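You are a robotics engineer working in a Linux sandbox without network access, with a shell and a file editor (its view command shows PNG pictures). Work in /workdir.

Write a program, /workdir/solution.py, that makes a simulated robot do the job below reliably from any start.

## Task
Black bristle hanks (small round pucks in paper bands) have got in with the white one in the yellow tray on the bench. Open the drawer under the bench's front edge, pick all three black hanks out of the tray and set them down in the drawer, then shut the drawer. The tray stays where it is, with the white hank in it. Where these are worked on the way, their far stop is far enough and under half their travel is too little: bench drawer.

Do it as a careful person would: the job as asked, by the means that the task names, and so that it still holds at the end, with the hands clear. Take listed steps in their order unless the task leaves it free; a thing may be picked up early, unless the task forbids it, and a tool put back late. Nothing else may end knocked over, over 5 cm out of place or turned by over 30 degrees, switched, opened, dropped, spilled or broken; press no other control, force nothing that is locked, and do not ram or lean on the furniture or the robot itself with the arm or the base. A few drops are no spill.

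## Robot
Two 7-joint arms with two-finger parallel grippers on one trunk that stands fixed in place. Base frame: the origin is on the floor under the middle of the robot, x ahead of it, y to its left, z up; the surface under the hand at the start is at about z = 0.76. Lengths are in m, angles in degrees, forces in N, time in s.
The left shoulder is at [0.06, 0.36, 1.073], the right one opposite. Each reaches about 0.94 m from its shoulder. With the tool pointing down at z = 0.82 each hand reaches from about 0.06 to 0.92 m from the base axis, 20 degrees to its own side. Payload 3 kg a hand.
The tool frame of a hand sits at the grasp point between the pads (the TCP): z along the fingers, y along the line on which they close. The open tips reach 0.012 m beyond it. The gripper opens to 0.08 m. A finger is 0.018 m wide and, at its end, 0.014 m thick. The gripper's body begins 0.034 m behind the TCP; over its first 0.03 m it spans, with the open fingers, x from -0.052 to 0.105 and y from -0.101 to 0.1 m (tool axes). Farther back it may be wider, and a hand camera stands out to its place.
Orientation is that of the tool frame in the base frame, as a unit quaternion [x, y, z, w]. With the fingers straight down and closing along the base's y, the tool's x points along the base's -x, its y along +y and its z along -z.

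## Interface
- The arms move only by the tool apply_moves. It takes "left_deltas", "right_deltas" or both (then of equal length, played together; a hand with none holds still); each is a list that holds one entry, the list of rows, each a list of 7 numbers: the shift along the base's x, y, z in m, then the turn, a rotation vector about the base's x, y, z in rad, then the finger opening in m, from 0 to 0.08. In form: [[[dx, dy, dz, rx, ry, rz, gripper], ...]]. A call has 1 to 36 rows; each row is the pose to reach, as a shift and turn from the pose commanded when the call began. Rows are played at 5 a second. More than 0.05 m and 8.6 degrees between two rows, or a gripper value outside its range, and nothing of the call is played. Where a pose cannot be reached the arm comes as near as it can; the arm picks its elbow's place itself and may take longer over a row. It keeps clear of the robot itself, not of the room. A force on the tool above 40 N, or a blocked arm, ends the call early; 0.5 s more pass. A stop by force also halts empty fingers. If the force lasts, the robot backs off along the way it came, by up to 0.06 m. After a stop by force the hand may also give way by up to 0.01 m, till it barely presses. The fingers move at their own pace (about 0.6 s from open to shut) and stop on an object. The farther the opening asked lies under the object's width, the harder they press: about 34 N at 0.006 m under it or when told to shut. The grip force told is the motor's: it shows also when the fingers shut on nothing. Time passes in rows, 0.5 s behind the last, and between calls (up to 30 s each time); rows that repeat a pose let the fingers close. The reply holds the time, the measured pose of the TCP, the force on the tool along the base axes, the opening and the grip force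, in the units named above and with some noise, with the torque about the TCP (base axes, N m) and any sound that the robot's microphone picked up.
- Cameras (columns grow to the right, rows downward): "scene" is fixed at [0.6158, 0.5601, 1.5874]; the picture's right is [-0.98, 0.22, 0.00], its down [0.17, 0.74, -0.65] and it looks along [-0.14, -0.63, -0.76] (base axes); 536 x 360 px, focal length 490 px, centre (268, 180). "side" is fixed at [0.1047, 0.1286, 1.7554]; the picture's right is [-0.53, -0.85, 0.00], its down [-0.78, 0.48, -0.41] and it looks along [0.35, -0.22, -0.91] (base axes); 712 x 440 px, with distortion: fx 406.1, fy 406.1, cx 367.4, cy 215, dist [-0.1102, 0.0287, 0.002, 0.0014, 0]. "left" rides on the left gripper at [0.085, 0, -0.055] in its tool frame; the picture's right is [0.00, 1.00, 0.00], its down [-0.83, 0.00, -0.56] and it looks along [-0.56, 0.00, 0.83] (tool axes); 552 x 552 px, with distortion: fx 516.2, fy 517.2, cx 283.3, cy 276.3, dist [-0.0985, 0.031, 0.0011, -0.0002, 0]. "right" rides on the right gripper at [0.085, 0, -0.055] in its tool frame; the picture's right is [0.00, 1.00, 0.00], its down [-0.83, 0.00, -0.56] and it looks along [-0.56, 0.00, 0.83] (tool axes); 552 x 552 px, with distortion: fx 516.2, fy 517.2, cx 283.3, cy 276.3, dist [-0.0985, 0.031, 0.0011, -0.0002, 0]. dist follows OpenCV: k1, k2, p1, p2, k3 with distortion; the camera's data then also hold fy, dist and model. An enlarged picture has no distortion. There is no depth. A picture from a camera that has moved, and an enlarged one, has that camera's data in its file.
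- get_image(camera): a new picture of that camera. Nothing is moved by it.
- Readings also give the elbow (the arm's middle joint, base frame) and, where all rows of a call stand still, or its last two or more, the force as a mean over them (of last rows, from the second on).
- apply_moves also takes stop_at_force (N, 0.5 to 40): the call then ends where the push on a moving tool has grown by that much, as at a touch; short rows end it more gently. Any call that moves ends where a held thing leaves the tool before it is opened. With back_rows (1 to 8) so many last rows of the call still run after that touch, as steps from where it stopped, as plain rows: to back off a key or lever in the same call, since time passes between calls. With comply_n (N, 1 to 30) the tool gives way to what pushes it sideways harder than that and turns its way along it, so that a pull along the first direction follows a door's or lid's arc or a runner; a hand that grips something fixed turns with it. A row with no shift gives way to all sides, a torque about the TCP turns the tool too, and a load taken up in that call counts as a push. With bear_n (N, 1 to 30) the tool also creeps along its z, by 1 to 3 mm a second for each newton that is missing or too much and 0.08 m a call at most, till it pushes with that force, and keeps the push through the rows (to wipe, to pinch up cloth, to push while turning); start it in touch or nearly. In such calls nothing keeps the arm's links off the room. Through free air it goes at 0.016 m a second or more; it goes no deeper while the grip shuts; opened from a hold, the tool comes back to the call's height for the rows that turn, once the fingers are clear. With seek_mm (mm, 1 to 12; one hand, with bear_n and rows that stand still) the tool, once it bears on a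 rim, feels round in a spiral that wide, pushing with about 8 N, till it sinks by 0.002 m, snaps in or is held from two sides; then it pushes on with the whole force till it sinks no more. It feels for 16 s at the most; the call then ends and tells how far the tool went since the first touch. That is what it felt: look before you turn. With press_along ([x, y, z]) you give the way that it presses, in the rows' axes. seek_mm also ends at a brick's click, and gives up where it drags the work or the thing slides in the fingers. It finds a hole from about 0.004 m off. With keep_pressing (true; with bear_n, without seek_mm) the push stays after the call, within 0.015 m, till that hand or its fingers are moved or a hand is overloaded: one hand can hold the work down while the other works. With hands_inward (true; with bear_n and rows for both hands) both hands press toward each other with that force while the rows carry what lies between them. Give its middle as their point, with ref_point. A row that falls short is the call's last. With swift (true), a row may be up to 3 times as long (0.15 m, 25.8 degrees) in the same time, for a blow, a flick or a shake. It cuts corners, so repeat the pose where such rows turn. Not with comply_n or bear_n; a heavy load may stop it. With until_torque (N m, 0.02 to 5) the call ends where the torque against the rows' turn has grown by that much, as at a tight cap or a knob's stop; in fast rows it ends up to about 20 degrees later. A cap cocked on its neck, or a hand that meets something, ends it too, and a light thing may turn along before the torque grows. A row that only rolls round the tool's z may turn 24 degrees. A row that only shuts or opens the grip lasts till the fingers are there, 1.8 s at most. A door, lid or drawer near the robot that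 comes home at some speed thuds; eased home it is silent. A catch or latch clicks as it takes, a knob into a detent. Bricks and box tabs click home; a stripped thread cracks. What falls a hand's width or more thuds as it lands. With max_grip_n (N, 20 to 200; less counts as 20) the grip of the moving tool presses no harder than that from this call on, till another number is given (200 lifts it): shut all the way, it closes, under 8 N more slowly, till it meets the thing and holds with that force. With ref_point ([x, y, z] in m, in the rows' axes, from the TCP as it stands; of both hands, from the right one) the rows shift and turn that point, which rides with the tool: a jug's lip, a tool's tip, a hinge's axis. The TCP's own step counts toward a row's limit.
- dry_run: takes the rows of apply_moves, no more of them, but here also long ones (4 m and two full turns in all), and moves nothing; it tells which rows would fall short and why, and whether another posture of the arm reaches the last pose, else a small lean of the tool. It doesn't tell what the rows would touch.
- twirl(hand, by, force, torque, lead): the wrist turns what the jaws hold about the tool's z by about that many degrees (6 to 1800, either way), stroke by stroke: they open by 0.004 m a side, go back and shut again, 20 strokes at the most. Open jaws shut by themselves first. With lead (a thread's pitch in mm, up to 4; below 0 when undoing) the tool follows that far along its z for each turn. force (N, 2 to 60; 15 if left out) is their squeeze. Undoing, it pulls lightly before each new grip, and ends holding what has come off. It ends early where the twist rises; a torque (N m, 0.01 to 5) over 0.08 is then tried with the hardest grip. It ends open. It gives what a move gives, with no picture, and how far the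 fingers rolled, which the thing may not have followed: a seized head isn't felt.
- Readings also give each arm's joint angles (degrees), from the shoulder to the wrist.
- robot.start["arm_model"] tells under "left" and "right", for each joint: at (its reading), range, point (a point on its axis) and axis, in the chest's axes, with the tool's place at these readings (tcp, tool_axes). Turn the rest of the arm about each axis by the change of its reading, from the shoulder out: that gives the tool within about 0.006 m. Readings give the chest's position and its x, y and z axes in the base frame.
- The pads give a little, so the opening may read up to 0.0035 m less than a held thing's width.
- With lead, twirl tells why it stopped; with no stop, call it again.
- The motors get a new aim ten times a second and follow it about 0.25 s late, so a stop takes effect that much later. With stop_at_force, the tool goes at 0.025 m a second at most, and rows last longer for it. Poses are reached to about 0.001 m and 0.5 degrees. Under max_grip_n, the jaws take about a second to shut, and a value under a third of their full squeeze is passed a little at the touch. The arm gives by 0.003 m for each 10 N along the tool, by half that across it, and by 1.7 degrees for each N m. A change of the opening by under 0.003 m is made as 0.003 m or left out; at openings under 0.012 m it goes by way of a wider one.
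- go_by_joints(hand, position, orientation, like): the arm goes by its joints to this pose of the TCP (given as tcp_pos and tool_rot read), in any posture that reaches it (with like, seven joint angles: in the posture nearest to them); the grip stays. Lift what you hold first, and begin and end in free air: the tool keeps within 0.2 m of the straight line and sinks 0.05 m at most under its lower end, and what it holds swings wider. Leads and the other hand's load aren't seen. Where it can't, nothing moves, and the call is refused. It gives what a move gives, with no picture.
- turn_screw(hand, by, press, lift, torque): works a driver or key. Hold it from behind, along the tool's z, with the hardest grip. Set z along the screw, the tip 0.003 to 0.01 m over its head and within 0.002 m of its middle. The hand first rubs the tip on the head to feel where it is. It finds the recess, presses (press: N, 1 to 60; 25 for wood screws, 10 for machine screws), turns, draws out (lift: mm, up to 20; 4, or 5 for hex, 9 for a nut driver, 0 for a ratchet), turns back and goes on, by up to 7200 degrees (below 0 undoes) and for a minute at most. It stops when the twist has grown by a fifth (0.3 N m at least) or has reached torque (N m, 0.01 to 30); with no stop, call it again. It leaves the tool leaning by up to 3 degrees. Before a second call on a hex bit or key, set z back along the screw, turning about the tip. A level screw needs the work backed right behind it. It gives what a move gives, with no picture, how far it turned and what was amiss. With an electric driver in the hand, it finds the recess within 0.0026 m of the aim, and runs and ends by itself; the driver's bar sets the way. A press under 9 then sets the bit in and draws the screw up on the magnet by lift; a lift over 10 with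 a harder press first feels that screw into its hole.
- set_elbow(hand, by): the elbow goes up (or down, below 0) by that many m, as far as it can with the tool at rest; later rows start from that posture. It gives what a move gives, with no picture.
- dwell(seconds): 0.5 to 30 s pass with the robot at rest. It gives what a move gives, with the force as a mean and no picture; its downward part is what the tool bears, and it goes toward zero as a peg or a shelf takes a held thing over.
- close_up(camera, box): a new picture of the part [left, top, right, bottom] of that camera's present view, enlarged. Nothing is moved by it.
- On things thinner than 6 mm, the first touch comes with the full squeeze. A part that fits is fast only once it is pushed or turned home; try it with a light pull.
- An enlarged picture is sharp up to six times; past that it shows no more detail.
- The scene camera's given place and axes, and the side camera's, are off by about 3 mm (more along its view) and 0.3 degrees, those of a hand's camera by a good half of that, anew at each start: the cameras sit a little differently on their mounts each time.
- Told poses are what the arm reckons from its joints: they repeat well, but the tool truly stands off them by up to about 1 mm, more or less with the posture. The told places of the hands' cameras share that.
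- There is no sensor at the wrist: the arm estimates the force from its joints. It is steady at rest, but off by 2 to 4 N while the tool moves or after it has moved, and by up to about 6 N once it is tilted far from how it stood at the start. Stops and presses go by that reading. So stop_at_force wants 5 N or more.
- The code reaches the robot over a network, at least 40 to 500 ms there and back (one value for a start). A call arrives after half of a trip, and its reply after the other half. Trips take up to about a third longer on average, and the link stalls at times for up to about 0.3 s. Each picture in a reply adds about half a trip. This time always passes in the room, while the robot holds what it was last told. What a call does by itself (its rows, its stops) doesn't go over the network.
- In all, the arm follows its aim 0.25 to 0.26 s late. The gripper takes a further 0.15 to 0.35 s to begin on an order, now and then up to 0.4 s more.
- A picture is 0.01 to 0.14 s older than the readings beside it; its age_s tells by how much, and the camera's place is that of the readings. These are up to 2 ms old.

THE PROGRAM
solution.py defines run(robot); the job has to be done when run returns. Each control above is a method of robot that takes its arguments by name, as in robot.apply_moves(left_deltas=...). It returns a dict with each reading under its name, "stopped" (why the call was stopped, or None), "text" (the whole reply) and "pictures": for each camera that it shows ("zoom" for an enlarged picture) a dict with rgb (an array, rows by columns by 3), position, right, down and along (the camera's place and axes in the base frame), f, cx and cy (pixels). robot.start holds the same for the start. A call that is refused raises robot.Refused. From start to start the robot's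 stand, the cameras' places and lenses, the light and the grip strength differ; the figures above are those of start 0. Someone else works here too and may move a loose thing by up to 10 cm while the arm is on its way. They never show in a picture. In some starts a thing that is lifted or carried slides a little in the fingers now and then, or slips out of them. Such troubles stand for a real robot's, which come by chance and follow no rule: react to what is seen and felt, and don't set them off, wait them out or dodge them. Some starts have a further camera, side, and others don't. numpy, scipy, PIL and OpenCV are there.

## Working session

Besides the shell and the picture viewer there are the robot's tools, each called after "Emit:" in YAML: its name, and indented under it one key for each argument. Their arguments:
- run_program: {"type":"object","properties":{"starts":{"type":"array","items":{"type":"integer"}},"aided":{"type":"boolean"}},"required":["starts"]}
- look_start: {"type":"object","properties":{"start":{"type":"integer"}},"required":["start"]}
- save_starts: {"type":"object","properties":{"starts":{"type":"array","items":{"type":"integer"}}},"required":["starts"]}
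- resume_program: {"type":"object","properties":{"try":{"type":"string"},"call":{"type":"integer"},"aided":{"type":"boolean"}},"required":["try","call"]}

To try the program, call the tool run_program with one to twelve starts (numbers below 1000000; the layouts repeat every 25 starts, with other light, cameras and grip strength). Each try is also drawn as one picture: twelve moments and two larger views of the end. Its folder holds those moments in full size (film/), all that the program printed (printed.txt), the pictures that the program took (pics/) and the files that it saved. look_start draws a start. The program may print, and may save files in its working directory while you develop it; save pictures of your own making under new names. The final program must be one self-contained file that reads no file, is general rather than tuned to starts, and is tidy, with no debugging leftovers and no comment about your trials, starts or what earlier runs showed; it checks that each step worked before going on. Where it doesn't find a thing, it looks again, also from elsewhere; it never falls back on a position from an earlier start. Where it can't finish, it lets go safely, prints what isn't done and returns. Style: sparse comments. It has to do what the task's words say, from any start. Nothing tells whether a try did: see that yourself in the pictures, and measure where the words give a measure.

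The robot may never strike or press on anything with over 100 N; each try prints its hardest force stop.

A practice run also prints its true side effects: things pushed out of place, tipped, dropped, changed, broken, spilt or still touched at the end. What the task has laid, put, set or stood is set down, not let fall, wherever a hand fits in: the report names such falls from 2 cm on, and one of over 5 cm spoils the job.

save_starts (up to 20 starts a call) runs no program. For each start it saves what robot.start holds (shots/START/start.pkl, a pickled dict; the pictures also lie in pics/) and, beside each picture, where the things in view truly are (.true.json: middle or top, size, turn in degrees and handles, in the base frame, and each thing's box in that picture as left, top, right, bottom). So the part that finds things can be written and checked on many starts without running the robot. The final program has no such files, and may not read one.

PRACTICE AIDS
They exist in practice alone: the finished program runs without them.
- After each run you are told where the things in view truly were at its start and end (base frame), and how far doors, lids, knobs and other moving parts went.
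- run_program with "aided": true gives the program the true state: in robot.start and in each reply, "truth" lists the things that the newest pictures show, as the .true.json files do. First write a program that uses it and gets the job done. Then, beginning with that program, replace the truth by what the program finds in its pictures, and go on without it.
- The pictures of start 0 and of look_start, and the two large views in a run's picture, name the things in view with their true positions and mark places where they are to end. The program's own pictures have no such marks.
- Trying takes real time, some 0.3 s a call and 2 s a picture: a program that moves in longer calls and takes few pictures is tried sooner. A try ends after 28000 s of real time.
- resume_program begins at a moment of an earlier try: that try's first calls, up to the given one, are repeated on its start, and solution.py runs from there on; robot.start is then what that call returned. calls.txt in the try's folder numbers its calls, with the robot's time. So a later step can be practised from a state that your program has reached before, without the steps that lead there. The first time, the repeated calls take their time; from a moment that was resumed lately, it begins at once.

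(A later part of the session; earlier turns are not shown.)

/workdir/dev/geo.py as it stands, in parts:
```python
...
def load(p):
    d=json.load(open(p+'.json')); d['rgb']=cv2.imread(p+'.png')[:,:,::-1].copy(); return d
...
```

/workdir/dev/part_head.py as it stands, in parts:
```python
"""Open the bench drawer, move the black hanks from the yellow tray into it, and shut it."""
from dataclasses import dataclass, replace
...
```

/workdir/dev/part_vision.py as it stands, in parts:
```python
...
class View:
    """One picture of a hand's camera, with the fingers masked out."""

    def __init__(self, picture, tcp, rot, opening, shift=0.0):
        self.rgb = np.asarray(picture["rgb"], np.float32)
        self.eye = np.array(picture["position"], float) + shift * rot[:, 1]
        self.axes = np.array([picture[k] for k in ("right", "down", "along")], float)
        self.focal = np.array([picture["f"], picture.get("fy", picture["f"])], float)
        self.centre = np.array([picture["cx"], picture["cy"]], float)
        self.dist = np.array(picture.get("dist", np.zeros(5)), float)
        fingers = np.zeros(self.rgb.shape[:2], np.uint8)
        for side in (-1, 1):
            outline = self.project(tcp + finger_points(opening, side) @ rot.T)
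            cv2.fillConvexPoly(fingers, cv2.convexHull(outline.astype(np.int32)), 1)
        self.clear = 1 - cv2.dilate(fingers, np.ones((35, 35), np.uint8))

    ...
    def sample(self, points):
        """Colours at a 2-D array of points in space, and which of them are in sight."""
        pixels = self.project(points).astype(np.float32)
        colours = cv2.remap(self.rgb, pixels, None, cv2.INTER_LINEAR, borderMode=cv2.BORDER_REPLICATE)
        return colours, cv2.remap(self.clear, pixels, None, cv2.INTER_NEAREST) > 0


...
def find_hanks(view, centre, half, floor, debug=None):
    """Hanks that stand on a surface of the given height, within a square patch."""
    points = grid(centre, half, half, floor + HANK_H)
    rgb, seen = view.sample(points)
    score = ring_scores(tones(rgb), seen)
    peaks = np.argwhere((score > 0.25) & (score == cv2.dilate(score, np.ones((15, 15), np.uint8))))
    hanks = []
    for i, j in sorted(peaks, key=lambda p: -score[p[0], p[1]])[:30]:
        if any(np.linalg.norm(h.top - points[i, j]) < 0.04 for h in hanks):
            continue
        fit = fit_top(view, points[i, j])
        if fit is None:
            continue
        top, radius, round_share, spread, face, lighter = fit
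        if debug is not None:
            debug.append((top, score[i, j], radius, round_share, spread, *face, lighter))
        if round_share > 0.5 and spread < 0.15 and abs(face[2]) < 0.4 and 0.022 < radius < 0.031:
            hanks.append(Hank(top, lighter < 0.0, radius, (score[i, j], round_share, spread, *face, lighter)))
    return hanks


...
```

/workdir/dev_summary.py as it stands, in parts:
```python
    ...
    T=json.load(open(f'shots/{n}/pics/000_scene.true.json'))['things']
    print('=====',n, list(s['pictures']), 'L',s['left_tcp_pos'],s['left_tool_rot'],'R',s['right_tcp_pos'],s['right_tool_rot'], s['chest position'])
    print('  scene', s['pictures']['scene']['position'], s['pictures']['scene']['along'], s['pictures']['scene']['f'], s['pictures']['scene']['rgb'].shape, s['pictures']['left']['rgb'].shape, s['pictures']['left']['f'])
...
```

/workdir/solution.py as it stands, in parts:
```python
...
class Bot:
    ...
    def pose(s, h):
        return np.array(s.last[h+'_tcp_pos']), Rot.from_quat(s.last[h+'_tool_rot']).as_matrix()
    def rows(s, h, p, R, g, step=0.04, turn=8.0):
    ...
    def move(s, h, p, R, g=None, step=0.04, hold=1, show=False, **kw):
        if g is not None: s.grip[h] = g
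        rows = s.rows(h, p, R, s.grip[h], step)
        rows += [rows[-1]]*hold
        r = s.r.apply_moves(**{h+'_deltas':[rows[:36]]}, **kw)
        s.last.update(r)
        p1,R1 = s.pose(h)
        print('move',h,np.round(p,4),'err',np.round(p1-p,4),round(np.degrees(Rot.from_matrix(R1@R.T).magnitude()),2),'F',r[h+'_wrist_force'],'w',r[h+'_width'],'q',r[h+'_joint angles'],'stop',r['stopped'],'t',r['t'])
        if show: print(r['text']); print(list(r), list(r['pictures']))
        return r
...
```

```bash
cd /workdir; cat > dev/main.py <<'E'
"""Open the bench drawer, move the black hanks from the yellow tray into it, and shut it."""
from dataclasses import dataclass

import cv2
import numpy as np
from scipy.spatial.transform import Rotation

WANTED = 3
BENCH_Z = 0.76
TRAVEL_Z = BENCH_Z + 0.13
HANK_R, HANK_TOP_R, HANK_H = 0.0275, 0.026, 0.028
TRAY_FLOOR, TRAY_RIM, TRAY_WALL = BENCH_Z + 0.004, BENCH_Z + 0.045, 0.003

# The drawer's build, measured from the middle of its handle bar.
PANEL_OUTSIDE, BOX_INSIDE, BOX_HALF_WIDTH = 0.033, 0.064, 0.196
PANEL_TOP, BOX_TOP, BOX_FLOOR = 0.049, 0.043, -0.032
HALF_OUT, FULL_OUT = 0.13, 0.24

ARM_REACH, WRIST_BACK, WRIST_OUT = 0.719, 0.207, 0.088
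PAD_MIDDLE = 0.003
WIDE, HANK_GAP, BAR_GAP = 0.08, 0.066, 0.028
UP = np.array([0.0, 0.0, 1.0])
POINTING_DOWN = np.diag([-1.0, 1.0, -1.0])


class Trouble(Exception):
    """A step did not work."""


# ---------------------------------------------------------------- geometry

def attitude(yaw, tilt=0.0, lean=0.0):
    """Tool axes: fingers down, leant about the tool's x, tilted camera-down, then yawed."""
    angles = np.stack(np.broadcast_arrays(yaw, np.negative(tilt), lean), -1)
    return Rotation.from_euler("ZYX", angles, degrees=True).as_matrix() @ POINTING_DOWN


def heading(yaw):
    return Rotation.from_euler("z", yaw, degrees=True).as_matrix()


def gap(a, b):
    return float(np.linalg.norm(np.subtract(a[:2], b[:2])))


def lattice(xs, ys, zs):
    return np.array([(x, y, z) for x in xs for y in ys for z in zs], float)


def finger_points(opening, side):
    """Points on one finger, in the tool frame."""
    back = np.arange(-0.012, 0.035, 0.003)
    thick = np.interp(back, [-0.012, 0.006, 0.022], [0.0155, 0.017, 0.027])
    wide = np.interp(back, [0.006, 0.022], [0.009, 0.0105])
    return np.vstack([lattice((-w, w), (side * opening / 2, side * (opening / 2 + t)), (-b,))
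                      for b, t, w in zip(back, thick, wide)])


def hand_points(opening):
    """Points on the fingers, body, camera and wrist, in the tool frame."""
    across = np.arange(-0.021, 0.022, 0.006)
    camera = ((0.04, 0.083), (0.06, 0.075), (0.072, 0.066), (0.082, 0.056), (0.093, 0.049), (0.11, 0.06), (0.108, 0.078))
    return np.vstack([finger_points(opening, -1), finger_points(opening, 1),
                      lattice((-0.02, 0.02), np.arange(-0.102, 0.103, 0.006), (-0.034,)),
                      lattice((-0.02, -0.007, 0.007, 0.02), (-0.102, 0.102), (-0.034, -0.06, -0.09)),
                      lattice((-0.053,), across, (-0.044, -0.065, -0.085)),
                      lattice((-0.045, 0.045), (-0.09, -0.045, 0, 0.045, 0.09), (-0.108,)),
                      *(lattice((x,), across, (-back,)) for x, back in camera)])


@dataclass
class Block:
    """An upright obstacle: a rectangle, grown by a radius, that reaches up to `top`."""
    centre: np.ndarray
    top: float
    half: tuple = (0.0, 0.0)
    yaw: float = 0.0
    radius: float = 0.0

    def distance(self, points):
        c, s = heading(self.yaw)[:2, 0].tolist()
        x, y = points[..., 0] - float(self.centre[0]), points[..., 1] - float(self.centre[1])
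        u, v = np.abs(c * x + s * y) - float(self.half[0]), np.abs(c * y - s * x) - float(self.half[1])
        return beyond(beyond(u, v) - self.radius, points[..., 2] - float(self.top))


def beyond(a, b):
    """Signed distance to the corner region where both a and b are negative."""
    return np.hypot(np.maximum(a, 0), np.maximum(b, 0)) + np.minimum(np.maximum(a, b), 0)


def clearance(shape, tcps, rots, blocks):
    """The least distance between a shape on the tool and the blocks, for each of several poses."""
    points = (tcps[:, None] + shape @ rots.transpose(0, 2, 1)).astype(np.float32)
    return np.min([block.distance(points).min(1) for block in blocks], 0)


@dataclass
class Hank:
    top: np.ndarray
    black: bool

    def block(self):
        return Block(self.top, self.top[2], radius=HANK_R)


@dataclass
class Tray:
    centre: np.ndarray
    half: np.ndarray
    yaw: float

    def holds(self, point):
        return bool(np.all(np.abs((point - self.centre) @ heading(self.yaw))[:2] < self.half))

    def blocks(self):
        (x, y), axes, thin = self.half, heading(self.yaw), TRAY_WALL / 2
        return [Block(self.centre + side * axes @ offset, TRAY_RIM, half, self.yaw) for side in (-1, 1)
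                for offset, half in (((x - thin, 0, 0), (thin, y)), ((0, y - thin, 0), (x, thin)))]


@dataclass
class Drawer:
    home: np.ndarray
    yaw: float
    edge: float
    out: float = 0.0

    def at(self, x=0.0, y=0.0, z=0.0):
        """A point given from the bar's middle, with x into the bench."""
        return self.home + heading(self.yaw) @ (x - self.out, y, z)

    @property
    def floor(self):
        return self.home[2] + BOX_FLOOR

    @property
    def bare(self):
        """How far behind the bar the bench's edge lies."""
        return self.edge + self.out

    def holds(self, point):
        x, y, _ = (point - self.at()) @ heading(self.yaw)
        return BOX_INSIDE < x < self.bare + 0.05 and abs(y) < BOX_HALF_WIDTH

    def blocks(self):
        z = self.home[2]
        return [Block(self.at(self.bare + 0.3), BENCH_Z, (0.3, 0.6), self.yaw),
                Block(self.at(PANEL_OUTSIDE + 0.008), z + PANEL_TOP, (0.008, 0.23), self.yaw),
                Block(self.at(BOX_INSIDE - 0.01), z + BOX_TOP, (0.01, 0.21), self.yaw),
                *(Block(self.at(0.3, side * (BOX_HALF_WIDTH + 0.01)), z + BOX_TOP, (0.25, 0.01), self.yaw)
                  for side in (-1, 1))]


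# ---------------------------------------------------------------- seeing

class View:
    """One picture of a hand's camera, with the fingers masked out."""

    def __init__(self, picture, tcp, rot, opening, shift):
        self.rgb = np.asarray(picture["rgb"], np.float32)
        self.eye = np.array(picture["position"], float) + rot[:, :2] @ shift
        self.axes = np.array([picture[k] for k in ("right", "down", "along")], float)
        self.focal = np.array([picture["f"], picture.get("fy", picture["f"])], float)
        self.centre = np.array([picture["cx"], picture["cy"]], float)
        self.dist = np.array(picture.get("dist", np.zeros(5)), float)
        fingers = np.zeros(self.rgb.shape[:2], np.uint8)
        for side in (-1, 1):
            outline = self.project(tcp + finger_points(opening, side) @ rot.T)
            cv2.fillConvexPoly(fingers, cv2.convexHull(outline.astype(np.int32)), 1)
        self.clear = 1 - cv2.dilate(fingers, np.ones((45, 45), np.uint8))

    def project(self, points):
        local = (points - self.eye) @ self.axes.T
        depth = np.maximum(local[..., 2], 0.01)
        x, y = local[..., 0] / depth, local[..., 1] / depth
        k1, k2, p1, p2, k3 = self.dist
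        r2 = x * x + y * y
        gain = 1 + r2 * (k1 + r2 * (k2 + r2 * k3))
        u = x * gain + 2 * p1 * x * y + p2 * (r2 + 2 * x * x)
        v = y * gain + 2 * p2 * x * y + p1 * (r2 + 2 * y * y)
        return np.clip(np.stack([u, v], -1) * self.focal + self.centre, -9999, 9999)

    def sample(self, points):
        """Colours at a 2-D array of points in space, and which of them are in sight."""
        pixels = self.project(points).astype(np.float32)
        colours = cv2.remap(self.rgb, pixels, None, cv2.INTER_LINEAR, borderMode=cv2.BORDER_REPLICATE)
        return colours, cv2.remap(self.clear, pixels, None, cv2.INTER_NEAREST) > 0

    def at_height(self, point, z):
        """The point of the same line of sight at another height."""
        return self.eye + (point - self.eye) * (z - self.eye[2]) / (point[2] - self.eye[2])


def patch(centre, half_x, half_y, z, yaw=0.0):
    """A level grid of points 1 mm apart; rows run along its x, columns along its y."""
    x, y = np.meshgrid(np.arange(-half_x, half_x, 0.001), np.arange(-half_y, half_y, 0.001), indexing="ij")
    return np.stack([x, y, np.zeros_like(x)], -1) @ heading(yaw).T + (centre[0], centre[1], z)


def tones(rgb):
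    """Brightness, redness and yellowness on a log scale; shade hardly changes the last two."""
    r, g, b = np.moveaxis(np.log(rgb + 12), -1, 0)
    return np.stack([(r + g + b) / 3, 2 * (r - g), r + g - 2 * b], -1)


def blur(image, sigma):
    return cv2.GaussianBlur(image, (0, 0), sigma)


def shrink(mask, size):
    return cv2.erode(mask.astype(np.uint8), np.ones((size, size), np.uint8)) > 0


def robust_fit(terms, values, fit, scales):
    for scale in scales:
        weight = 1 / (1 + ((terms @ fit - values) / scale) ** 2)
        fit = np.linalg.lstsq(terms * weight[:, None], values * weight, rcond=None)[0]
    return fit


def ring_scores(tone, seen):
    """How much of a hank-sized ring round each point runs along an edge."""
    gx, gy = (cv2.Sobel(blur(tone, 1.0), cv2.CV_32F, *order, scale=1 / 8) for order in ((0, 1), (1, 0)))
    edges = ((gx + 1j * gy) ** 2).sum(-1)
    edges *= shrink(seen, 5) / (np.abs(edges) + 0.025 ** 2)
    x, y = np.mgrid[-32:33, -32:33]
    ring = np.exp(-0.5 * ((np.hypot(x, y) - 1000 * HANK_TOP_R) / 1.2) ** 2)
    ring = ring / ring.sum() * np.exp(2j * np.arctan2(y, x))
    return sum(cv2.filter2D(part(edges).astype(np.float32), -1, part(ring), borderType=cv2.BORDER_CONSTANT)
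               for part in (np.real, np.imag))


def fit_hank(view, top):
    """The hank whose plain, round, colourless top lies about `top`, if there is one."""
    angles = np.linspace(0, 2 * np.pi, 72, endpoint=False)
    spokes = np.stack([np.cos(angles), np.sin(angles), 0 * angles], -1)
    radii = np.arange(0.004, 0.06, 0.00025)
    for _ in range(2):
        rgb, seen = view.sample(top + spokes[:, None] * radii[:, None])
        inner = seen & (radii < 0.018)
        if inner.sum() < 0.6 * len(angles) * (radii < 0.018).sum():
            return None
        tone = cv2.GaussianBlur(tones(rgb), (5, 1), 1.2)
        face = np.median(tone[inner], 0)
        off = np.linalg.norm(tone - face, axis=-1)
        grain = np.percentile(off[inner], 80)
        outside = (off > max(0.17, 2 * grain)) & (radii > 0.019) & (radii < 0.04)
        first = outside.argmax(1)
        usable = outside.any(1) & seen[np.arange(len(angles)), first + 4]
        if usable.sum() < 36:
            return None
        terms, reach = np.c_[spokes[usable, :2], np.ones(usable.sum())], radii[first[usable]]
        fit = robust_fit(terms, reach, (0, 0, np.median(reach)), (0.003, 0.002, 0.001, 0.0007, 0.0005))
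        top = top + (fit[0], fit[1], 0)
    on_circle = (np.abs(terms @ fit - reach) < 0.0012).sum()
    if on_circle < 36 or grain > 0.15 or abs(face[2]) > 0.4 or not 0.022 < fit[2] < 0.031:
        return None
    ground = np.percentile(np.log(rgb[seen & (radii > 0.031)].max(-1) + 12), 70)
    hank = Hank(top, face[0] < ground + 0.05)
    hank.info = (fit[2] * 1000, on_circle, grain, *face, face[0] - ground)  #DEV
    return hank


def find_hanks(view, centre, half, floor):
    """Hanks that stand on a surface of the given height, within a square patch."""
    points = patch(centre, half, half, floor + HANK_H)
    rgb, seen = view.sample(points)
    score = ring_scores(tones(rgb), seen)
    peaks = np.argwhere((score > 0.25) & (score == cv2.dilate(score, np.ones((15, 15), np.uint8))))
    hanks = []
    for i, j in sorted(peaks, key=lambda p: -score[p[0], p[1]])[:30]:
        hank = fit_hank(view, points[i, j])
        if hank and all(gap(hank.top, other.top) > 0.03 for other in hanks):
            hanks.append(hank)
    return hanks


def find_tray(view, centre):
    """The tray stands where its yellow outline covers both the bench's level and the rim's."""
    footprint = True
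    for z in (BENCH_Z, TRAY_RIM):
        points = patch(centre, 0.3, 0.35, z)
        rgb, seen = view.sample(points)
        r, g, b = np.moveaxis(blur(rgb, 0.7) + 4, -1, 0)
        yellowness = (np.minimum(r, g) - b) / np.maximum(r, g) * seen * (r > 45)
        core = (yellowness > 0.4) & (g > 0.62 * r) & (r > 0.95 * g)
        count, labels, stats, _ = cv2.connectedComponentsWithStats(core.astype(np.uint8))
        if count < 2 or stats[1:, cv2.CC_STAT_AREA].max() < 2500:
            return None, False
        near = ~shrink(labels != 1 + stats[1:, cv2.CC_STAT_AREA].argmax(), 7)
        outline = np.argwhere(near & (yellowness > 0.28))[:, ::-1].astype(np.int32)
        hull = cv2.fillConvexPoly(np.zeros(seen.shape, np.uint8), cv2.convexHull(outline), 1)
        footprint = footprint & (hull > 0)
    if footprint.sum() < 1000:
        return None, False
    (x, y), size, angle = cv2.minAreaRect(points[footprint][:, :2].astype(np.float32))
    if angle > 45:
        size, angle = size[::-1], angle - 90
    return Tray(np.array([x, y, BENCH_Z]), np.array(size) / 2, angle), bool(seen[near].all())


def find_edge(view, centre, half):
    """The bench's front edge as a point and a yaw: the long straight step from dark to bright."""
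    points = patch(centre, half, 0.25, BENCH_Z)
    rgb, seen = view.sample(points)
    rise = cv2.Sobel(cv2.GaussianBlur(rgb.mean(-1), (9, 5), 0), cv2.CV_32F, 0, 1, scale=1 / 8) * shrink(seen, 9)
    crest = (rise > 3) & (rise == cv2.dilate(rise, np.ones((7, 1), np.uint8)))
    if crest.sum() < 150:
        return None
    x, y, weight = *(points[crest] - centre)[:, :2].T, rise[crest]
    bins, slopes = np.arange(-0.4, 0.4, 0.002), np.linspace(-0.4, 0.4, 161)
    votes = np.array([np.convolve(np.histogram(x - s * y, bins, weights=weight)[0], (1, 1), "same") for s in slopes])
    i, j = np.unravel_index(votes.argmax(), votes.shape)
    close = np.abs(x - slopes[i] * y - bins[j]) < 0.003
    if close.sum() < 150:
        return None
    offset, slope = robust_fit(np.c_[np.ones(close.sum()), y[close]], x[close], (bins[j], slopes[i]), (0.002, 0.001))
    return np.array([centre[0] + offset, centre[1], BENCH_Z]), -np.degrees(np.arctan(slope))


def find_bar(view, centre, yaw, half):
    """The middle of the handle's bar on the level of `centre`: a short, thin, bright ridge."""
    points = patch(centre, half + 0.01, 0.35, centre[2], yaw)
    rgb, seen = view.sample(points)
    light = blur(tones(rgb)[..., 0], 1.0)
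    ridge = (light - np.maximum(np.roll(light, 9, 0), np.roll(light, -9, 0))) * shrink(seen, 21)
    ridge[:10] = ridge[-10:] = 0
    runs_on = np.maximum(cv2.blur(ridge, (25, 1)), 0)
    score = cv2.erode(ridge, np.ones((1, 71), np.uint8)) - np.roll(runs_on, 100, 1) - np.roll(runs_on, -100, 1)
    i, j = np.unravel_index(score.argmax(), score.shape)
    if score[i, j] < 0.2:
        return None
    breaks = np.flatnonzero(ridge[i] < 0.3 * score[i, j])
    left, right = breaks[breaks < j].max(), breaks[breaks > j].min()
    if not 75 < right - left < 170 or not seen[i, max(left - 12, 0):right + 12].all():
        return None
    j = (left + right) // 2
    profile = light[i - 10:i + 11, j - 30:j + 31].mean(1)
    floor = max(profile[:10].min(), profile[11:].min())
    solid = np.clip((profile - floor) / (0.5 * (profile.max() - floor)), 0, 1)
    return points[i, j] + heading(yaw)[:, 0] * 0.001 * np.average(np.arange(-10, 11), weights=solid)


def find_clutter(view, drawer):
    """Whatever hides the drawer's wooden floor, as blocks."""
    middle, half = (BOX_INSIDE + drawer.bare) / 2, (drawer.bare - BOX_INSIDE) / 2
    points = patch(drawer.at(middle), half, BOX_HALF_WIDTH, drawer.floor + HANK_H / 2, drawer.yaw)
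    rgb, seen = view.sample(points)
    tone = blur(tones(rgb), 1.5)
    wood = np.median(tone[seen], 0)
    other = seen & ((tone[..., 2] < 0.55 * wood[2]) | (tone[..., 0] < wood[0] - 1.0))
    count, labels, stats, _ = cv2.connectedComponentsWithStats(other.astype(np.uint8))
    blocks = []
    for label in 1 + np.flatnonzero(stats[1:, cv2.CC_STAT_AREA] > 120):
        centre, size, angle = cv2.minAreaRect(points[labels == label][:, :2].astype(np.float32))
        corner = min(size) / 3
        blocks.append(Block(np.array(centre), drawer.floor + HANK_H, np.array(size) / 2 - corner, angle, corner))
    return blocks


def meeting_point(eyes, points):
    """The point nearest to several lines of sight."""
    rays = np.subtract(points, eyes)
    across = [np.eye(3) - np.outer(ray, ray) / (ray @ ray) for ray in rays]
    return np.linalg.solve(sum(across), sum(a @ eye for a, eye in zip(across, eyes)))


def nearest(hanks, point, within):
    return min((h for h in hanks if gap(h.top, point) < within), key=lambda h: gap(h.top, point), default=None)


# ---------------------------------------------------------------- moving

class Arm:
    """One arm. Its attitudes are (yaw, tilt, lean) in degrees."""

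    def __init__(self, robot, name):
        self.robot, self.name = robot, name
        self.side = 1 if name == "left" else -1
        self.reply = robot.start
        self.opening = min(self.width, WIDE)
        self.shoulder = np.add(robot.start["arm_model"][name]["point"][1], robot.start["chest position"])
        self.camera_shift = None

    @property
    def tcp(self):
        return np.array(self.reply[self.name + "_tcp_pos"], float)

    @property
    def rot(self):
        return Rotation.from_quat(self.reply[self.name + "_tool_rot"]).as_matrix()

    @property
    def width(self):
        return self.reply[self.name + "_width"]

    @property
    def angles(self):
        """The present attitude, its yaw unwrapped to the range of the last joint."""
        yaw, pitch, lean = Rotation.from_matrix(self.rot @ POINTING_DOWN).as_euler("ZYX", degrees=True)
        return np.array([-self.side * ((115 - self.side * yaw) % 360 - 115), -pitch, lean])

    def yaws(self, step):
        return -self.side * np.arange(-70.0, 201.0, step)

    def spare_reach(self, tcps, rots):
        axis = rots[..., 2]
        to_shoulder = self.shoulder - tcps + WRIST_BACK * axis
        along = (to_shoulder * axis).sum(-1)
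        across = np.linalg.norm(to_shoulder - along[..., None] * axis, axis=-1)
        return ARM_REACH - np.hypot(along, across - WRIST_OUT)

    def play(self, poses, **options):
        back = self.rot.T
        rows = [[*(tcp - self.tcp).tolist(), *Rotation.from_matrix(rot @ back).as_rotvec().tolist(), self.opening]
                for tcp, rot in poses]
        self.reply = self.robot.apply_moves(**{self.name + "_deltas": [rows]}, **options)
        return self.reply["stopped"]

    def push(self, target, angles=None, speed=0.15, **options):
        """Go straight toward a pose, easing in and out; tells what stopped the hand, if anything."""
        start, first = self.tcp, self.angles
        shift, turn = target - start, np.zeros(3) if angles is None else np.subtract(angles, first)
        length = max(np.linalg.norm(shift) / (0.2 * speed), np.abs(turn).sum() / 7.5)
        count = int(np.ceil(length)) + 2
        steps = np.minimum(np.minimum(np.arange(count), np.arange(count)[::-1]) + 1, 3)
        poses = [(start + s * shift, attitude(*(first + s * turn))) for s in np.cumsum(steps) / steps.sum()]
        poses.append(poses[-1])
        for k in range(0, len(poses), 36):
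            stopped = self.play(poses[k:k + 36], **options)
            if stopped:
                return stopped
        return None

    def move(self, target, angles=None, **options):
        """As push, but the hand has to arrive."""
        stopped = self.push(target, angles, **options)
        if stopped:
            raise Trouble(f"the {self.name} hand was stopped: {stopped}")
        turned = 0 if angles is None else Rotation.from_matrix(self.rot.T @ attitude(*angles)).magnitude()
        if np.linalg.norm(self.tcp - target) > 0.005 or turned > np.radians(3):
            raise Trouble(f"the {self.name} hand fell short of {np.round(target, 3)}")

    def rise(self, z=TRAVEL_Z):
        if self.tcp[2] < z - 0.005:
            self.move(np.append(self.tcp[:2], z), speed=0.12)

    def travel(self, target, angles, opening):
        """Go to a free pose by way of a height that clears everything on the bench."""
        self.rise()
        self.opening = opening
        self.move(np.append(target[:2], max(target[2], TRAVEL_Z)), angles, speed=0.2)
        if target[2] < TRAVEL_Z:
            self.move(target, angles)

    def set_fingers(self, opening, **options):
        self.opening = opening
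        self.play([(self.tcp, self.rot)] * 3, **options)
        return self.width

    def park(self):
        self.travel(np.array([0.40, 0.42 * self.side, BENCH_Z + 0.28]), (0, 0, 0), WIDE)

    def look(self):
        picture = self.robot.get_image(camera=self.name)["pictures"][self.name]
        shift = np.zeros(2) if self.camera_shift is None else self.camera_shift
        return View(picture, self.tcp, self.rot, self.width, shift)

    def look_from(self, eye, yaw=0.0, tilt=0.0):
        """A picture with the camera at the given place."""
        self.travel(eye - attitude(yaw, tilt) @ (0.085, 0, -0.055), (yaw, tilt, 0), WIDE)
        return self.look()


# ---------------------------------------------------------------- planning

@dataclass
class Grasp:
    arm: Arm
    yaw: float
    tilt: float
    depth: float
    room: float
    merit: float

    def tcp(self, top):
        """Where the TCP is when the pads' middle lies `depth` under a hank's top."""
        return top - self.depth * UP - PAD_MIDDLE * attitude(self.yaw, self.tilt)[:, 2]


def plan_grasp(arm, hank, blocks):
    """The reachable grasp that keeps the hand farthest from the blocks, or None."""
    yaw, tilt, depth = lattice(arm.yaws(5), np.arange(-32, 33, 4), (0.008, 0.005)).T
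    rots = attitude(yaw, tilt)
    tcps = hank.top - depth[:, None] * UP - PAD_MIDDLE * rots[..., 2]
    keep = np.flatnonzero(arm.spare_reach(tcps, rots) > 0.008)
    if not len(keep):
        return None
    room = clearance(hand_points(HANK_GAP), tcps[keep], rots[keep], blocks)
    merit = np.minimum(room, 0.008) + 0.4 * depth[keep] - 1e-4 * np.abs(tilt[keep]) - 8e-6 * np.abs(yaw[keep])
    best = keep[merit.argmax()]
    return Grasp(arm, yaw[best], tilt[best], depth[best], room[merit.argmax()], merit.max())


def plan_set_down(grasp, drawer, clutter):
    """A roomy place in the drawer, toward a side so that the middle stays free: (hank's top, yaw)."""
    x, y, yaw = lattice(np.arange(BOX_INSIDE + 0.045, drawer.bare - 0.04, 0.0125), np.arange(-0.12, 0.121, 0.015),
                        grasp.arm.yaws(15)).T
    tops = drawer.at(z=BOX_FLOOR + HANK_H) + np.c_[x, y, 0 * x] @ heading(drawer.yaw).T
    rots = attitude(yaw, grasp.tilt)
    tcps = tops - grasp.depth * UP - PAD_MIDDLE * rots[..., 2]
    blocks = drawer.blocks() + clutter
    room = np.minimum(clearance(hand_points(HANK_GAP + 0.004)[::3], tcps, rots, blocks),
                      np.min([block.distance(tops - HANK_H * UP) for block in blocks], 0) - HANK_R)
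    best = (np.minimum(room, 0.016) + 0.02 * np.abs(y) - 1e-5 * np.abs(yaw - grasp.yaw)).argmax()
    print("   set-down", np.round(tops[best], 3), yaw[best], "room", round(room[best], 4))  #DEV
    if room[best] < 0.004:
        raise Trouble("there is no room for a hank in the drawer")
    return tops[best], yaw[best]


# ---------------------------------------------------------------- the job

class Job:
    def __init__(self, robot):
        self.robot = robot
        self.arms = [Arm(robot, "right"), Arm(robot, "left")]
        self.arm = self.arms[0]
        self.tray = None
        self.drawer = None
        self.stored = 0

    def use(self, arm):
        if arm is not self.arm:
            self.arm.park()
            self.arm = arm

    def survey(self):
        """Find the tray, whole in the picture, and the hanks in and near it."""
        guess = self.tray.centre if self.tray else np.array([0.75, 0.0, BENCH_Z])
        elsewhere = [guess + (dx, dy, 0) for dx, dy in ((-0.1, 0), (-0.1, -0.2), (-0.1, 0.2), (-0.2, 0))]
        for attempt in range(7):
            view = self.arm.look_from(guess + (-0.19, 0, 0.33 + 0.015 * attempt))
            tray, whole = find_tray(view, guess)
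            if whole:
                self.tray = tray
                return self.hanks_on_bench(view, tray.centre, 0.28)
            if tray is None and not elsewhere:
                break
            guess = tray.centre if tray else elsewhere.pop(0)
        raise Trouble("the yellow tray was not found")

    def hanks_on_bench(self, view, centre, half):
        hanks = find_hanks(view, centre, half, TRAY_FLOOR)
        for hank in hanks:
            if not self.tray.holds(hank.top):
                hank.top = view.at_height(hank.top, BENCH_Z + HANK_H)
        return hanks

    def calibrate(self):
        """A camera's mount error turns with the hand, so opposite looks at one hank reveal it."""
        arm = self.arm
        for _ in range(3):
            hank = nearest([h for h in self.survey() if self.tray.holds(h.top)], arm.shoulder, 1.0)
            if hank is None:
                continue
            looks = []
            for yaw in (40, -140, 40):
                arm.move(hank.top + 0.07 * UP, (yaw * arm.side, 0, 0), speed=0.2)
                seen = nearest(find_hanks(arm.look(), hank.top, 0.07, TRAY_FLOOR), hank.top, 0.015)
                if seen is None:
                    break
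                looks.append((seen.top[:2], arm.rot[:2, :2]))
            if len(looks) == 3 and gap(looks[0][0], looks[2][0]) < 0.0015:
                (a, rot_a), (b, rot_b), _ = looks
                arm.camera_shift = np.linalg.solve(rot_a - rot_b, b - a)
                print("   camera shift", arm.name, np.round(arm.camera_shift * 1000, 1))  #DEV
                return
        arm.camera_shift = np.zeros(2)

    def locate_drawer(self):
        """Find the bench's edge, then the handle before it from two places."""
        arm = self.arm
        for back, aside in ((0.2, 0), (0.3, 0), (0.2, -0.2), (0.2, 0.2), (0.1, 0)):
            guess = self.tray.centre + (-back, aside, 0)
            view = arm.look_from(guess + 0.34 * UP, tilt=-28)
            edge = find_edge(view, guess, 0.15)
            if edge is None:
                continue
            point, yaw = edge
            inward = heading(yaw)[:, 0]
            bar = find_bar(view, point - 0.04 * inward - 0.08 * UP, yaw, 0.04)
            print("   edge", edge, "bar", bar)  #DEV
            if bar is None:
                continue
            eyes, sights = [], []
            for ahead in (0.035, -0.085):
                view = arm.look_from(bar + ahead * inward + 0.31 * UP, yaw, -28)
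                eyes.append(view.eye)
                sights.append(find_bar(view, bar, yaw, 0.025))
                if ahead > 0:
                    edge = find_edge(view, bar, 0.08)
                print("   edge", find_edge(view, bar, 0.08), "bar", sights[-1], view.eye)  #DEV
            if edge is None or any(sight is None for sight in sights):
                continue
            home, (point, yaw) = meeting_point(eyes, sights), edge
            drawer = Drawer(home, yaw, (point - home) @ heading(yaw)[:, 0])
            print("   drawer", drawer)  #DEV
            if 0.01 < drawer.edge < 0.05 and 0.05 < BENCH_Z - home[2] < 0.15:
                self.drawer = drawer
                return
        raise Trouble("the drawer's handle was not found")

    def see_drawer(self):
        """Measure how far out the drawer is; gives the picture, which shows its inside."""
        drawer = self.drawer
        for ahead, aside, height in ((0.0, 0.0, 0.42), (-0.04, 0.04, 0.44), (0.04, -0.04, 0.38)):
            eye = drawer.at(min(0.4 * drawer.out + ahead, drawer.bare), aside, height)
            view = self.arm.look_from(eye, drawer.yaw, -24)
            inward = heading(drawer.yaw)[:, 0]
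            bar = find_bar(view, drawer.home - 0.125 * inward, drawer.yaw, 0.14)
            if bar is not None and abs((bar - drawer.home) @ heading(drawer.yaw)[:, 1]) < 0.02:
                drawer.out = (drawer.home - bar) @ inward
                print("   drawer out", round(drawer.out, 4))  #DEV
                return view
        raise Trouble("the drawer's handle is out of sight")

    def slide_by_handle(self, out):
        """Grip the bar slantwise, clear of the bench's edge, and slide the drawer to `out`."""
        arm, drawer = self.arm, self.drawer
        angles = (drawer.yaw - 90 * arm.side, 0, 52 * arm.side)
        axis, inward = attitude(*angles)[:, 2], heading(drawer.yaw)[:, 0]
        hold = drawer.at() - PAD_MIDDLE * axis
        arm.travel(hold - 0.028 * axis + 0.03 * UP, angles, BAR_GAP)
        try:
            arm.move(hold - 0.028 * axis, stop_at_force=12)
            arm.push(hold, angles, stop_at_force=10)
            if not 0.005 < arm.set_fingers(0.0, max_grip_n=30) < 0.016:
                raise Trouble("the fingers missed the handle")
            start = arm.tcp
            arm.push(start + (drawer.out - max(out, 0.008)) * inward, stop_at_force=25)
            if out == 0:
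                arm.push(arm.tcp + 0.014 * inward, speed=0.006, stop_at_force=12)
            drawer.out -= (arm.tcp - start) @ inward
        finally:
            arm.set_fingers(BAR_GAP)
            arm.push(arm.tcp - 0.028 * axis, speed=0.06)
            arm.rise()

    def slide_by_front(self, out):
        """Slide the drawer with shut fingertips on its front; the bar is too near the robot out here."""
        arm, drawer = self.arm, self.drawer
        pulling, inward = out > drawer.out, heading(drawer.yaw)[:, 0]
        face, side = (BOX_INSIDE, 1) if pulling else (PANEL_OUTSIDE, -1)
        touch = drawer.at(face + side * 0.009, 0, BOX_TOP - 0.008)
        off = side * 0.012 * inward
        arm.travel(touch + off + 0.04 * UP, (drawer.yaw if pulling else drawer.yaw - 180 * arm.side, 0, 0), 0.0)
        try:
            arm.move(touch + off, stop_at_force=10)
            arm.push(touch + (drawer.out - out) * inward, stop_at_force=25)
            drawer.out -= (arm.tcp - touch) @ inward
            arm.push(arm.tcp + off, speed=0.05)
        finally:
            arm.rise()

    def open_drawer(self):
        for _ in range(5):
            if self.drawer.out > FULL_OUT - 0.02:
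                return
            try:
                if self.drawer.out < HALF_OUT - 0.02:
                    self.slide_by_handle(HALF_OUT)
                else:
                    self.slide_by_front(FULL_OUT)
            except Trouble as trouble:
                print("Opening the drawer:", trouble)
            self.see_drawer()
        if self.drawer.out < FULL_OUT - 0.05:
            raise Trouble("the drawer did not open far enough")

    def shut_drawer(self):
        self.see_drawer()
        for _ in range(5):
            try:
                if self.drawer.out > HALF_OUT + 0.008:
                    self.slide_by_front(HALF_OUT - 0.01)
                else:
                    self.slide_by_handle(0)
            except Trouble as trouble:
                print("Shutting the drawer:", trouble)
            self.see_drawer()
            if self.drawer.out < 0.003:
                return
        raise Trouble("the drawer did not shut")

    def take_stock(self):
        """Count the black hanks in the drawer; gives everything that lies in there as blocks."""
        drawer = self.drawer
        view = self.see_drawer()
        if drawer.out < FULL_OUT - 0.03:
            self.open_drawer()
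            view = self.see_drawer()
        hanks = [h for h in find_hanks(view, drawer.at(0.17), 0.22, drawer.floor) if drawer.holds(h.top)]
        self.stored = sum(h.black for h in hanks)
        clutter = find_clutter(view, drawer)
        print("   in drawer", [(np.round(h.top[:2], 3).tolist(), bool(h.black), np.round(h.info, 2).tolist()) for h in hanks], [(np.round(b.centre, 3).tolist(), np.round(b.half + b.radius, 3).tolist()) for b in clutter])  #DEV
        return [h.block() for h in hanks] + clutter

    def choose_grasp(self, hanks):
        """The black hank to take next and how, with the arm at work if that will do."""
        options = []
        for hank in sorted((h for h in hanks if h.black), key=lambda h: h.top[0]):
            blocks = self.tray.blocks() + [h.block() for h in hanks if h is not hank]
            blocks.append(Block(hank.top, hank.top[2] - HANK_H - 0.005, (0.3, 0.3)))
            for arm in sorted(self.arms, key=lambda a: a is not self.arm):
                grasp = plan_grasp(arm, hank, blocks)
                if grasp and grasp.room > 0.003:
                    return hank, grasp
                if grasp:
                    options.append((hank, grasp))
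        if not options:
            raise Trouble("no black hank is within reach")
        return max(options, key=lambda option: option[1].merit)

    def pick(self, hank, grasp, hanks):
        """Take the hank if a close look finds things as planned; gives where it stood."""
        arm, angles = self.arm, (grasp.yaw, grasp.tilt, 0)
        arm.travel(grasp.tcp(hank.top) + 0.07 * UP, angles, HANK_GAP)
        close = self.hanks_on_bench(arm.look(), hank.top, 0.12)
        seen = nearest(close, hank.top, 0.008)
        print("   close", [(np.round(h.top[:2], 4).tolist(), bool(h.black), np.round(h.info, 2).tolist()) for h in close])  #DEV
        if seen is None or not seen.black or any(nearest(hanks, h.top, 0.01) is None for h in close):
            raise Trouble("the hanks are no longer where they were seen")
        target = grasp.tcp(seen.top)
        arm.move(target + 0.045 * UP, angles)
        arm.move(target, angles, stop_at_force=9)
        if not 0.046 < arm.set_fingers(0.0, max_grip_n=35) < 0.06:
            raise Trouble("the fingers did not close on a hank")
        arm.move(target + (TRAY_RIM + 0.018 + HANK_H - seen.top[2]) * UP, speed=0.08)
        return seen.top

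    def set_down(self, grasp, top, yaw):
        """Carry the hank over, lower it until it bears, and only then let go."""
        arm = self.arm
        grasp.yaw = yaw
        target, angles = grasp.tcp(top), (yaw, grasp.tilt, 0)
        arm.move(np.append(target[:2], arm.tcp[2]), angles)
        arm.move(target + 0.06 * UP, angles, speed=0.1)
        arm.move(target + 0.016 * UP, angles, stop_at_force=10)
        if not arm.push(target - 0.016 * UP, angles, speed=0.008, stop_at_force=6):
            raise Trouble("the hank met no floor")
        print("   touch at", np.round(arm.tcp - target, 4))  #DEV
        arm.set_fingers(HANK_GAP + 0.004)
        arm.move(arm.tcp + 0.035 * UP, speed=0.06)

    def move_hanks(self):
        for _ in range(3 * WANTED + 3):
            clutter = self.take_stock()
            if self.stored >= WANTED:
                return
            hanks = self.survey()
            print("   tray", self.tray, [(np.round(h.top[:2], 4).tolist(), bool(h.black), np.round(h.info, 2).tolist()) for h in hanks])  #DEV
            hank, grasp = self.choose_grasp(hanks)
            print("   grasp", grasp.arm.name, grasp.yaw, grasp.tilt, grasp.depth, "room", grasp.room)  #DEV
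            if grasp.arm is not self.arm:
                self.use(grasp.arm)
                if self.arm.camera_shift is None:
                    self.calibrate()
                continue
            top, yaw = plan_set_down(grasp, self.drawer, clutter)
            try:
                self.pick(hank, grasp, hanks)
                self.set_down(grasp, top, yaw)
            except Trouble as trouble:
                print("Moving a hank:", trouble)
                self.arm.set_fingers(HANK_GAP)
                self.arm.rise()

    def do(self):
        self.arms[1].park()
        hanks = [h for h in self.survey() if h.black] or [Hank(self.tray.centre, True)]
        self.use(min(self.arms, key=lambda arm: max(gap(h.top, arm.shoulder) for h in hanks)))
        self.calibrate()
        self.locate_drawer()
        self.open_drawer()
        self.move_hanks()
        self.shut_drawer()
        self.arm.park()


def run(robot):
    Job(robot).do()
E
cat > dev/wrap.py <<'E'


import pickle as _pickle, time as _time
_run = run
class _Spy:
    def __init__(s, robot):
        s._r = robot; s.start = robot.start; s.Refused = robot.Refused; s.last = robot.start; s.log = []; s.prev = {}; s.n = 0
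    def __getattr__(s, name):
        f = getattr(s._r, name)
        def call(**kw):
            r = f(**kw); s.n += 1
            if 't' in r: s.last = r
            if name == 'apply_moves':
                h = 'left' if 'left_deltas' in kw else 'right'
                o = {k: v for k, v in kw.items() if 'deltas' not in k}
                print(f"[{s.n}] t={r['t']} {h[0]} n={len(kw[h+'_deltas'][0])} {o} p={r[h+'_tcp_pos']} F={r[h+'_wrist_force']} w={r[h+'_width']} g={r[h+'_grip_force']} q={[int(x) for x in r[h+'_joint angles']]}", 'STOP '+str(r['stopped']) if r['stopped'] else '', *[f'{k}: {v}' for k, v in r.items() if 'sound' in k or 'short' in k or 'hear' in k])
            if name == 'get_image':
                h = kw['camera']
                print(f"[{s.n}] image {h} #{len(s.log)}")
                if h in ('left', 'right'):
                    p = dict(r['pictures'][h]); p['rgb'] = cv2.imencode('.png', p['rgb'])[1]
                    s.log.append(dict(pic=p, hand=h, tcp=s.last[h+'_tcp_pos'], rot=s.last[h+'_tool_rot'], width=s.last[h+'_width'], truth=r.get('truth')))
                if r.get('truth'):
                    cur = sorted((t['name'][:5], *t['centre'], t.get('tilt')) for t in r['truth'] if 'hank' in t['name'] or t['name'] == 'bench drawer')
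                    new = [c for c in cur if c not in s.prev]
                    s.prev = set(cur) | set(s.prev)
                    if new: print('      truth', new)
            return r
        return call
def run(robot):
    spy = _Spy(robot)
    try:
        _run(spy)
    finally:
        _pickle.dump(spy.log, open('views.pkl', 'wb'))
        print('\n' * 1500 + 'cpu', round(_time.process_time(), 1))
E
cat > dev/build.sh <<'E'
#!/bin/bash
cd /workdir
if [ "$1" = final ]; then grep -v '#DEV$' dev/main.py > solution.py; else cat dev/main.py dev/wrap.py > solution.py; fi
python3 -m py_compile solution.py && wc -l solution.py
E
chmod +x dev/build.sh; sed -i "s/print('\\\\n' \* 1500 + 'cpu'/print('cpu'/" dev/wrap.py; tail -3 dev/wrap.py; dev/build.sh
```

```text
    finally:
        _pickle.dump(spy.log, open('views.pkl', 'wb'))
        print('cpu', round(_time.process_time(), 1))
829 solution.py
```

Emit:
run_program:
  starts: [12]
  aided: true

```text
start 12: the program crashed; ended at 16 s after 5 calls; force stops 0; side effects: none; picture: runs/006_start12/film.png
truly, at the start (base frame, m): bench drawer middle [0.708, -0.07, 0.669], slid to 0.0 (shut 0.0, open 0.25); black bristle hank middle [0.755, -0.056, 0.778], turned -90.0 degrees; black bristle hank middle [0.755, 0.028, 0.778], turned -90.0 degrees; black bristle hank middle [0.855, -0.056, 0.778], turned -90.0 degrees; paper band middle [0.755, 0.028, 0.778], turned -90.0 degrees; paper band middle [0.755, -0.056, 0.778], turned -90.0 degrees; yellow hank tray middle [0.803, -0.014, 0.782], turned -90.0 degrees; bristle hank middle [0.855, 0.028, 0.778], turned -90.0 degrees; paper band middle [0.855, 0.028, 0.778], turned -90.0 degrees; paper band middle [0.855, -0.056, 0.778], turned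 -90.0 degrees; bristle hank middle [0.9, 0.322, 0.774], turned -20.0 degrees; paper band middle [0.9, 0.322, 0.774], turned -20.0 degrees; black feeder lever middle [0.972, 0.264, 0.831], turned to -0.0 degrees (shut 0.0, open 8.0)
truly, at the end (base frame, m): bench drawer middle [0.708, -0.07, 0.669], slid to 0.0 (shut 0.0, open 0.25); black bristle hank middle [0.755, -0.056, 0.778], turned -90.0 degrees; black bristle hank middle [0.755, 0.028, 0.778], turned -90.0 degrees; black bristle hank middle [0.855, -0.056, 0.778], turned -90.0 degrees; paper band middle [0.755, 0.028, 0.778], turned -90.0 degrees; bristle hank middle [0.855, 0.028, 0.778], turned -90.0 degrees; paper band middle [0.855, 0.028, 0.778], turned -90.0 degrees; yellow hank tray middle [0.803, -0.014, 0.782], turned -90.0 degrees; paper band middle [0.755, -0.056, 0.778], turned -90.0 degrees; paper band middle [0.855, -0.056, 0.778], turned -90.0 degrees; blue rod lock knob middle [1.019, 0.264, 0.996], turned to -0.0 degrees (shut 0.0, open 120.0); taped feeder weight middle [1.045, 0.215, 1.162], slid to 0.0494 (shut 0.05, open 0.158); black feeder lever middle [0.972, 0.264, 0.831], turned to -0.0 degrees (shut 0.0, open 8.0); picker slide middle [1.037, 0.23, 0.804], slid to -0.0 (shut 0.0, open 0.022); bristle hank middle [0.9, 0.322, 0.774], turned -20.0 degrees; paper band middle [0.9, 0.322, 0.774], turned -20.0 degrees
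truly, parts that move: bench drawer slides from 0 (shut) to 250 (open) mm: 0 at the start, 0 to 0 on the way, 0 at the end; black feeder lever turns from 0 (shut) to 8 (open) degrees: -0 at the start, -0 to -0 on the way, -0 at the end; blue rod lock knob turns from 0 (shut) to 120 (open) degrees: -0 at the start, -0 to -0 on the way, -0 at the end; taped feeder weight slides from 50 (shut) to 158 (open) mm: 49.4 at the start, 49.4 to 49.4 on the way, 49.4 at the end; picker slide slides from 0 (shut) to 22 (open) mm: -0 at the start, -0 to -0 on the way, -0 at the end
[1] t=3.1 l n=12 {} p=[0.4005, 0.42, 1.04] F=[0.0, -0.8, 0.7] w=0.08 g=0.0 q=[2, -35, -11, 156, -7, 58, -3] 
[2] t=6.3 r n=11 {} p=[0.6448, 0.0004, 1.0347] F=[0.4, -0.3, -0.1] w=0.08 g=0.2 q=[19, 27, 14, 87, -7, 66, 35] 
[3] image right #0
      truth [('bench', 0.708, -0.07, 0.669, None), ('black', 0.755, -0.056, 0.778, 0), ('black', 0.755, 0.028, 0.778, 0), ('black', 0.855, -0.056, 0.778, 0), ('brist', 0.855, 0.028, 0.778, 0), ('yello', 0.803, -0.014, 0.782, 0)]
[4] t=11.2 r n=16 {} p=[0.4003, -0.4203, 1.0404] F=[0.9, 0.2, 0.3] w=0.08 g=0.2 q=[-3, -34, -6, 156, -4, 58, -6] 
[5] t=15.5 l n=18 {} p=[0.7771, 0.0359, 1.0346] F=[-1.2, -0.7, -0.9] w=0.08 g=0.1 q=[23, 60, 3, 28, -2, 90, 24] 
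cpu 0.6
Traceback (most recent call last):
  File "solution.py", line 826, in run
    _run(spy)
    ~~~~^^^^^
  File "solution.py", line 793, in run
    Job(robot).do()
    ~~~~~~~~~~~~~^^
  File "solution.py", line 784, in do
    self.calibrate()
    ~~~~~~~~~~~~~~^^
  File "solution.py", line 565, in calibrate
    hank = nearest([h for h in self.survey() if self.tray.holds(h.top)], arm.shoulder, 1.0)
                               ~~~~~~~~~~~^^
  File "solution.py", line 544, in survey
    view = self.arm.look_from(guess + (-0.19, 0, 0.33 + 0.015 * attempt))
  File "solution.py", line 472, in look_from
    self.travel(eye - attitude(yaw, tilt) @ (0.085, 0, -0.055), (yaw, tilt, 0), WIDE)
    ~~~~~~~~~~~^^^^^^^^^^^^^^^^^^^^^^^^^^^^^^^^^^^^^^^^^^^^^^^^^^^^^^^^^^^^^^^^^^^^^^
  File "solution.py", line 453, in travel
    self.move(np.append(target[:2], max(target[2], TRAVEL_Z)), angles, speed=0.2)
    ~~~~~~~~~^^^^^^^^^^^^^^^^^^^^^^^^^^^^^^^^^^^^^^^^^^^^^^^^^^^^^^^^^^^^^^^^^^^^
  File "solution.py", line 443, in move
    raise Trouble(f"the {self.name} hand fell short of {np.round(target, 3)}")
<run_path>.Trouble: the left hand fell short of [0.802 0.011 1.035]
```

```bash
cd /workdir/dev; cat > load.py <<'E'
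import pickle, glob, sys, os
exec(open('/workdir/dev/main.py').read())
np.set_printoptions(precision=4,suppress=True,linewidth=220)
def views(run):
    d=glob.glob(f'/workdir/runs/{int(run):03d}_*')[0]
    out=[]
    for e in pickle.load(open(d+'/views.pkl','rb')):
        p=dict(e['pic']); p['rgb']=cv2.imdecode(p['rgb'],1)
        v=View(p,np.array(e['tcp']),Rotation.from_quat(e['rot']).as_matrix(),e['width'],np.zeros(2)); v.truth=e['truth']; v.e=e; v.pic=p
        out.append(v)
    return out
def show(name,ims,cols=3,H=500):
    o=[]
    for im in ims:
        im=np.clip(im,0,255).astype(np.uint8)
        im=cv2.cvtColor(im,cv2.COLOR_GRAY2BGR) if im.ndim==2 else im[:,:,::-1]
        o.append(cv2.resize(np.ascontiguousarray(im),(int(im.shape[1]*H/im.shape[0]),H),interpolation=cv2.INTER_AREA))
    rows=[np.hstack(o[i:i+cols]) for i in range(0,len(o),cols)]; W=max(r.shape[1] for r in rows)
    cv2.imwrite('/workdir/dev/'+name,np.vstack([np.pad(r,((0,0),(0,W-r.shape[1]),(0,0))) for r in rows]))
E
cat > t.py <<'E'
from load import *
v=views(6)[0]
print(find_tray(v,np.array([0.75,0,0.76])))
rgb,seen=v.sample(patch((0.75,0),0.3,0.35,0.76))
r,g,b=np.moveaxis(blur(rgb,0.7)+4,-1,0)
y=(np.minimum(r,g)-b)/np.maximum(r,g)
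show('m.png',[v.rgb*(0.5+0.5*v.clear[...,None]),y*400*seen,(y>0.4)*128+(y>0.28)*127])
print(v.rgb[200,283],v.rgb[120,283],v.rgb[300,283],v.rgb[50,283])
E
python3 t.py
```

```text
(Tray(centre=array([0.9067, 0.0115, 0.76  ]), half=array([0.0081, 0.0656]), yaw=0.6740683913230896), True)
[185. 156.  90.] [144. 128. 113.] [183. 150.  78.] [152. 137. 123.]
```

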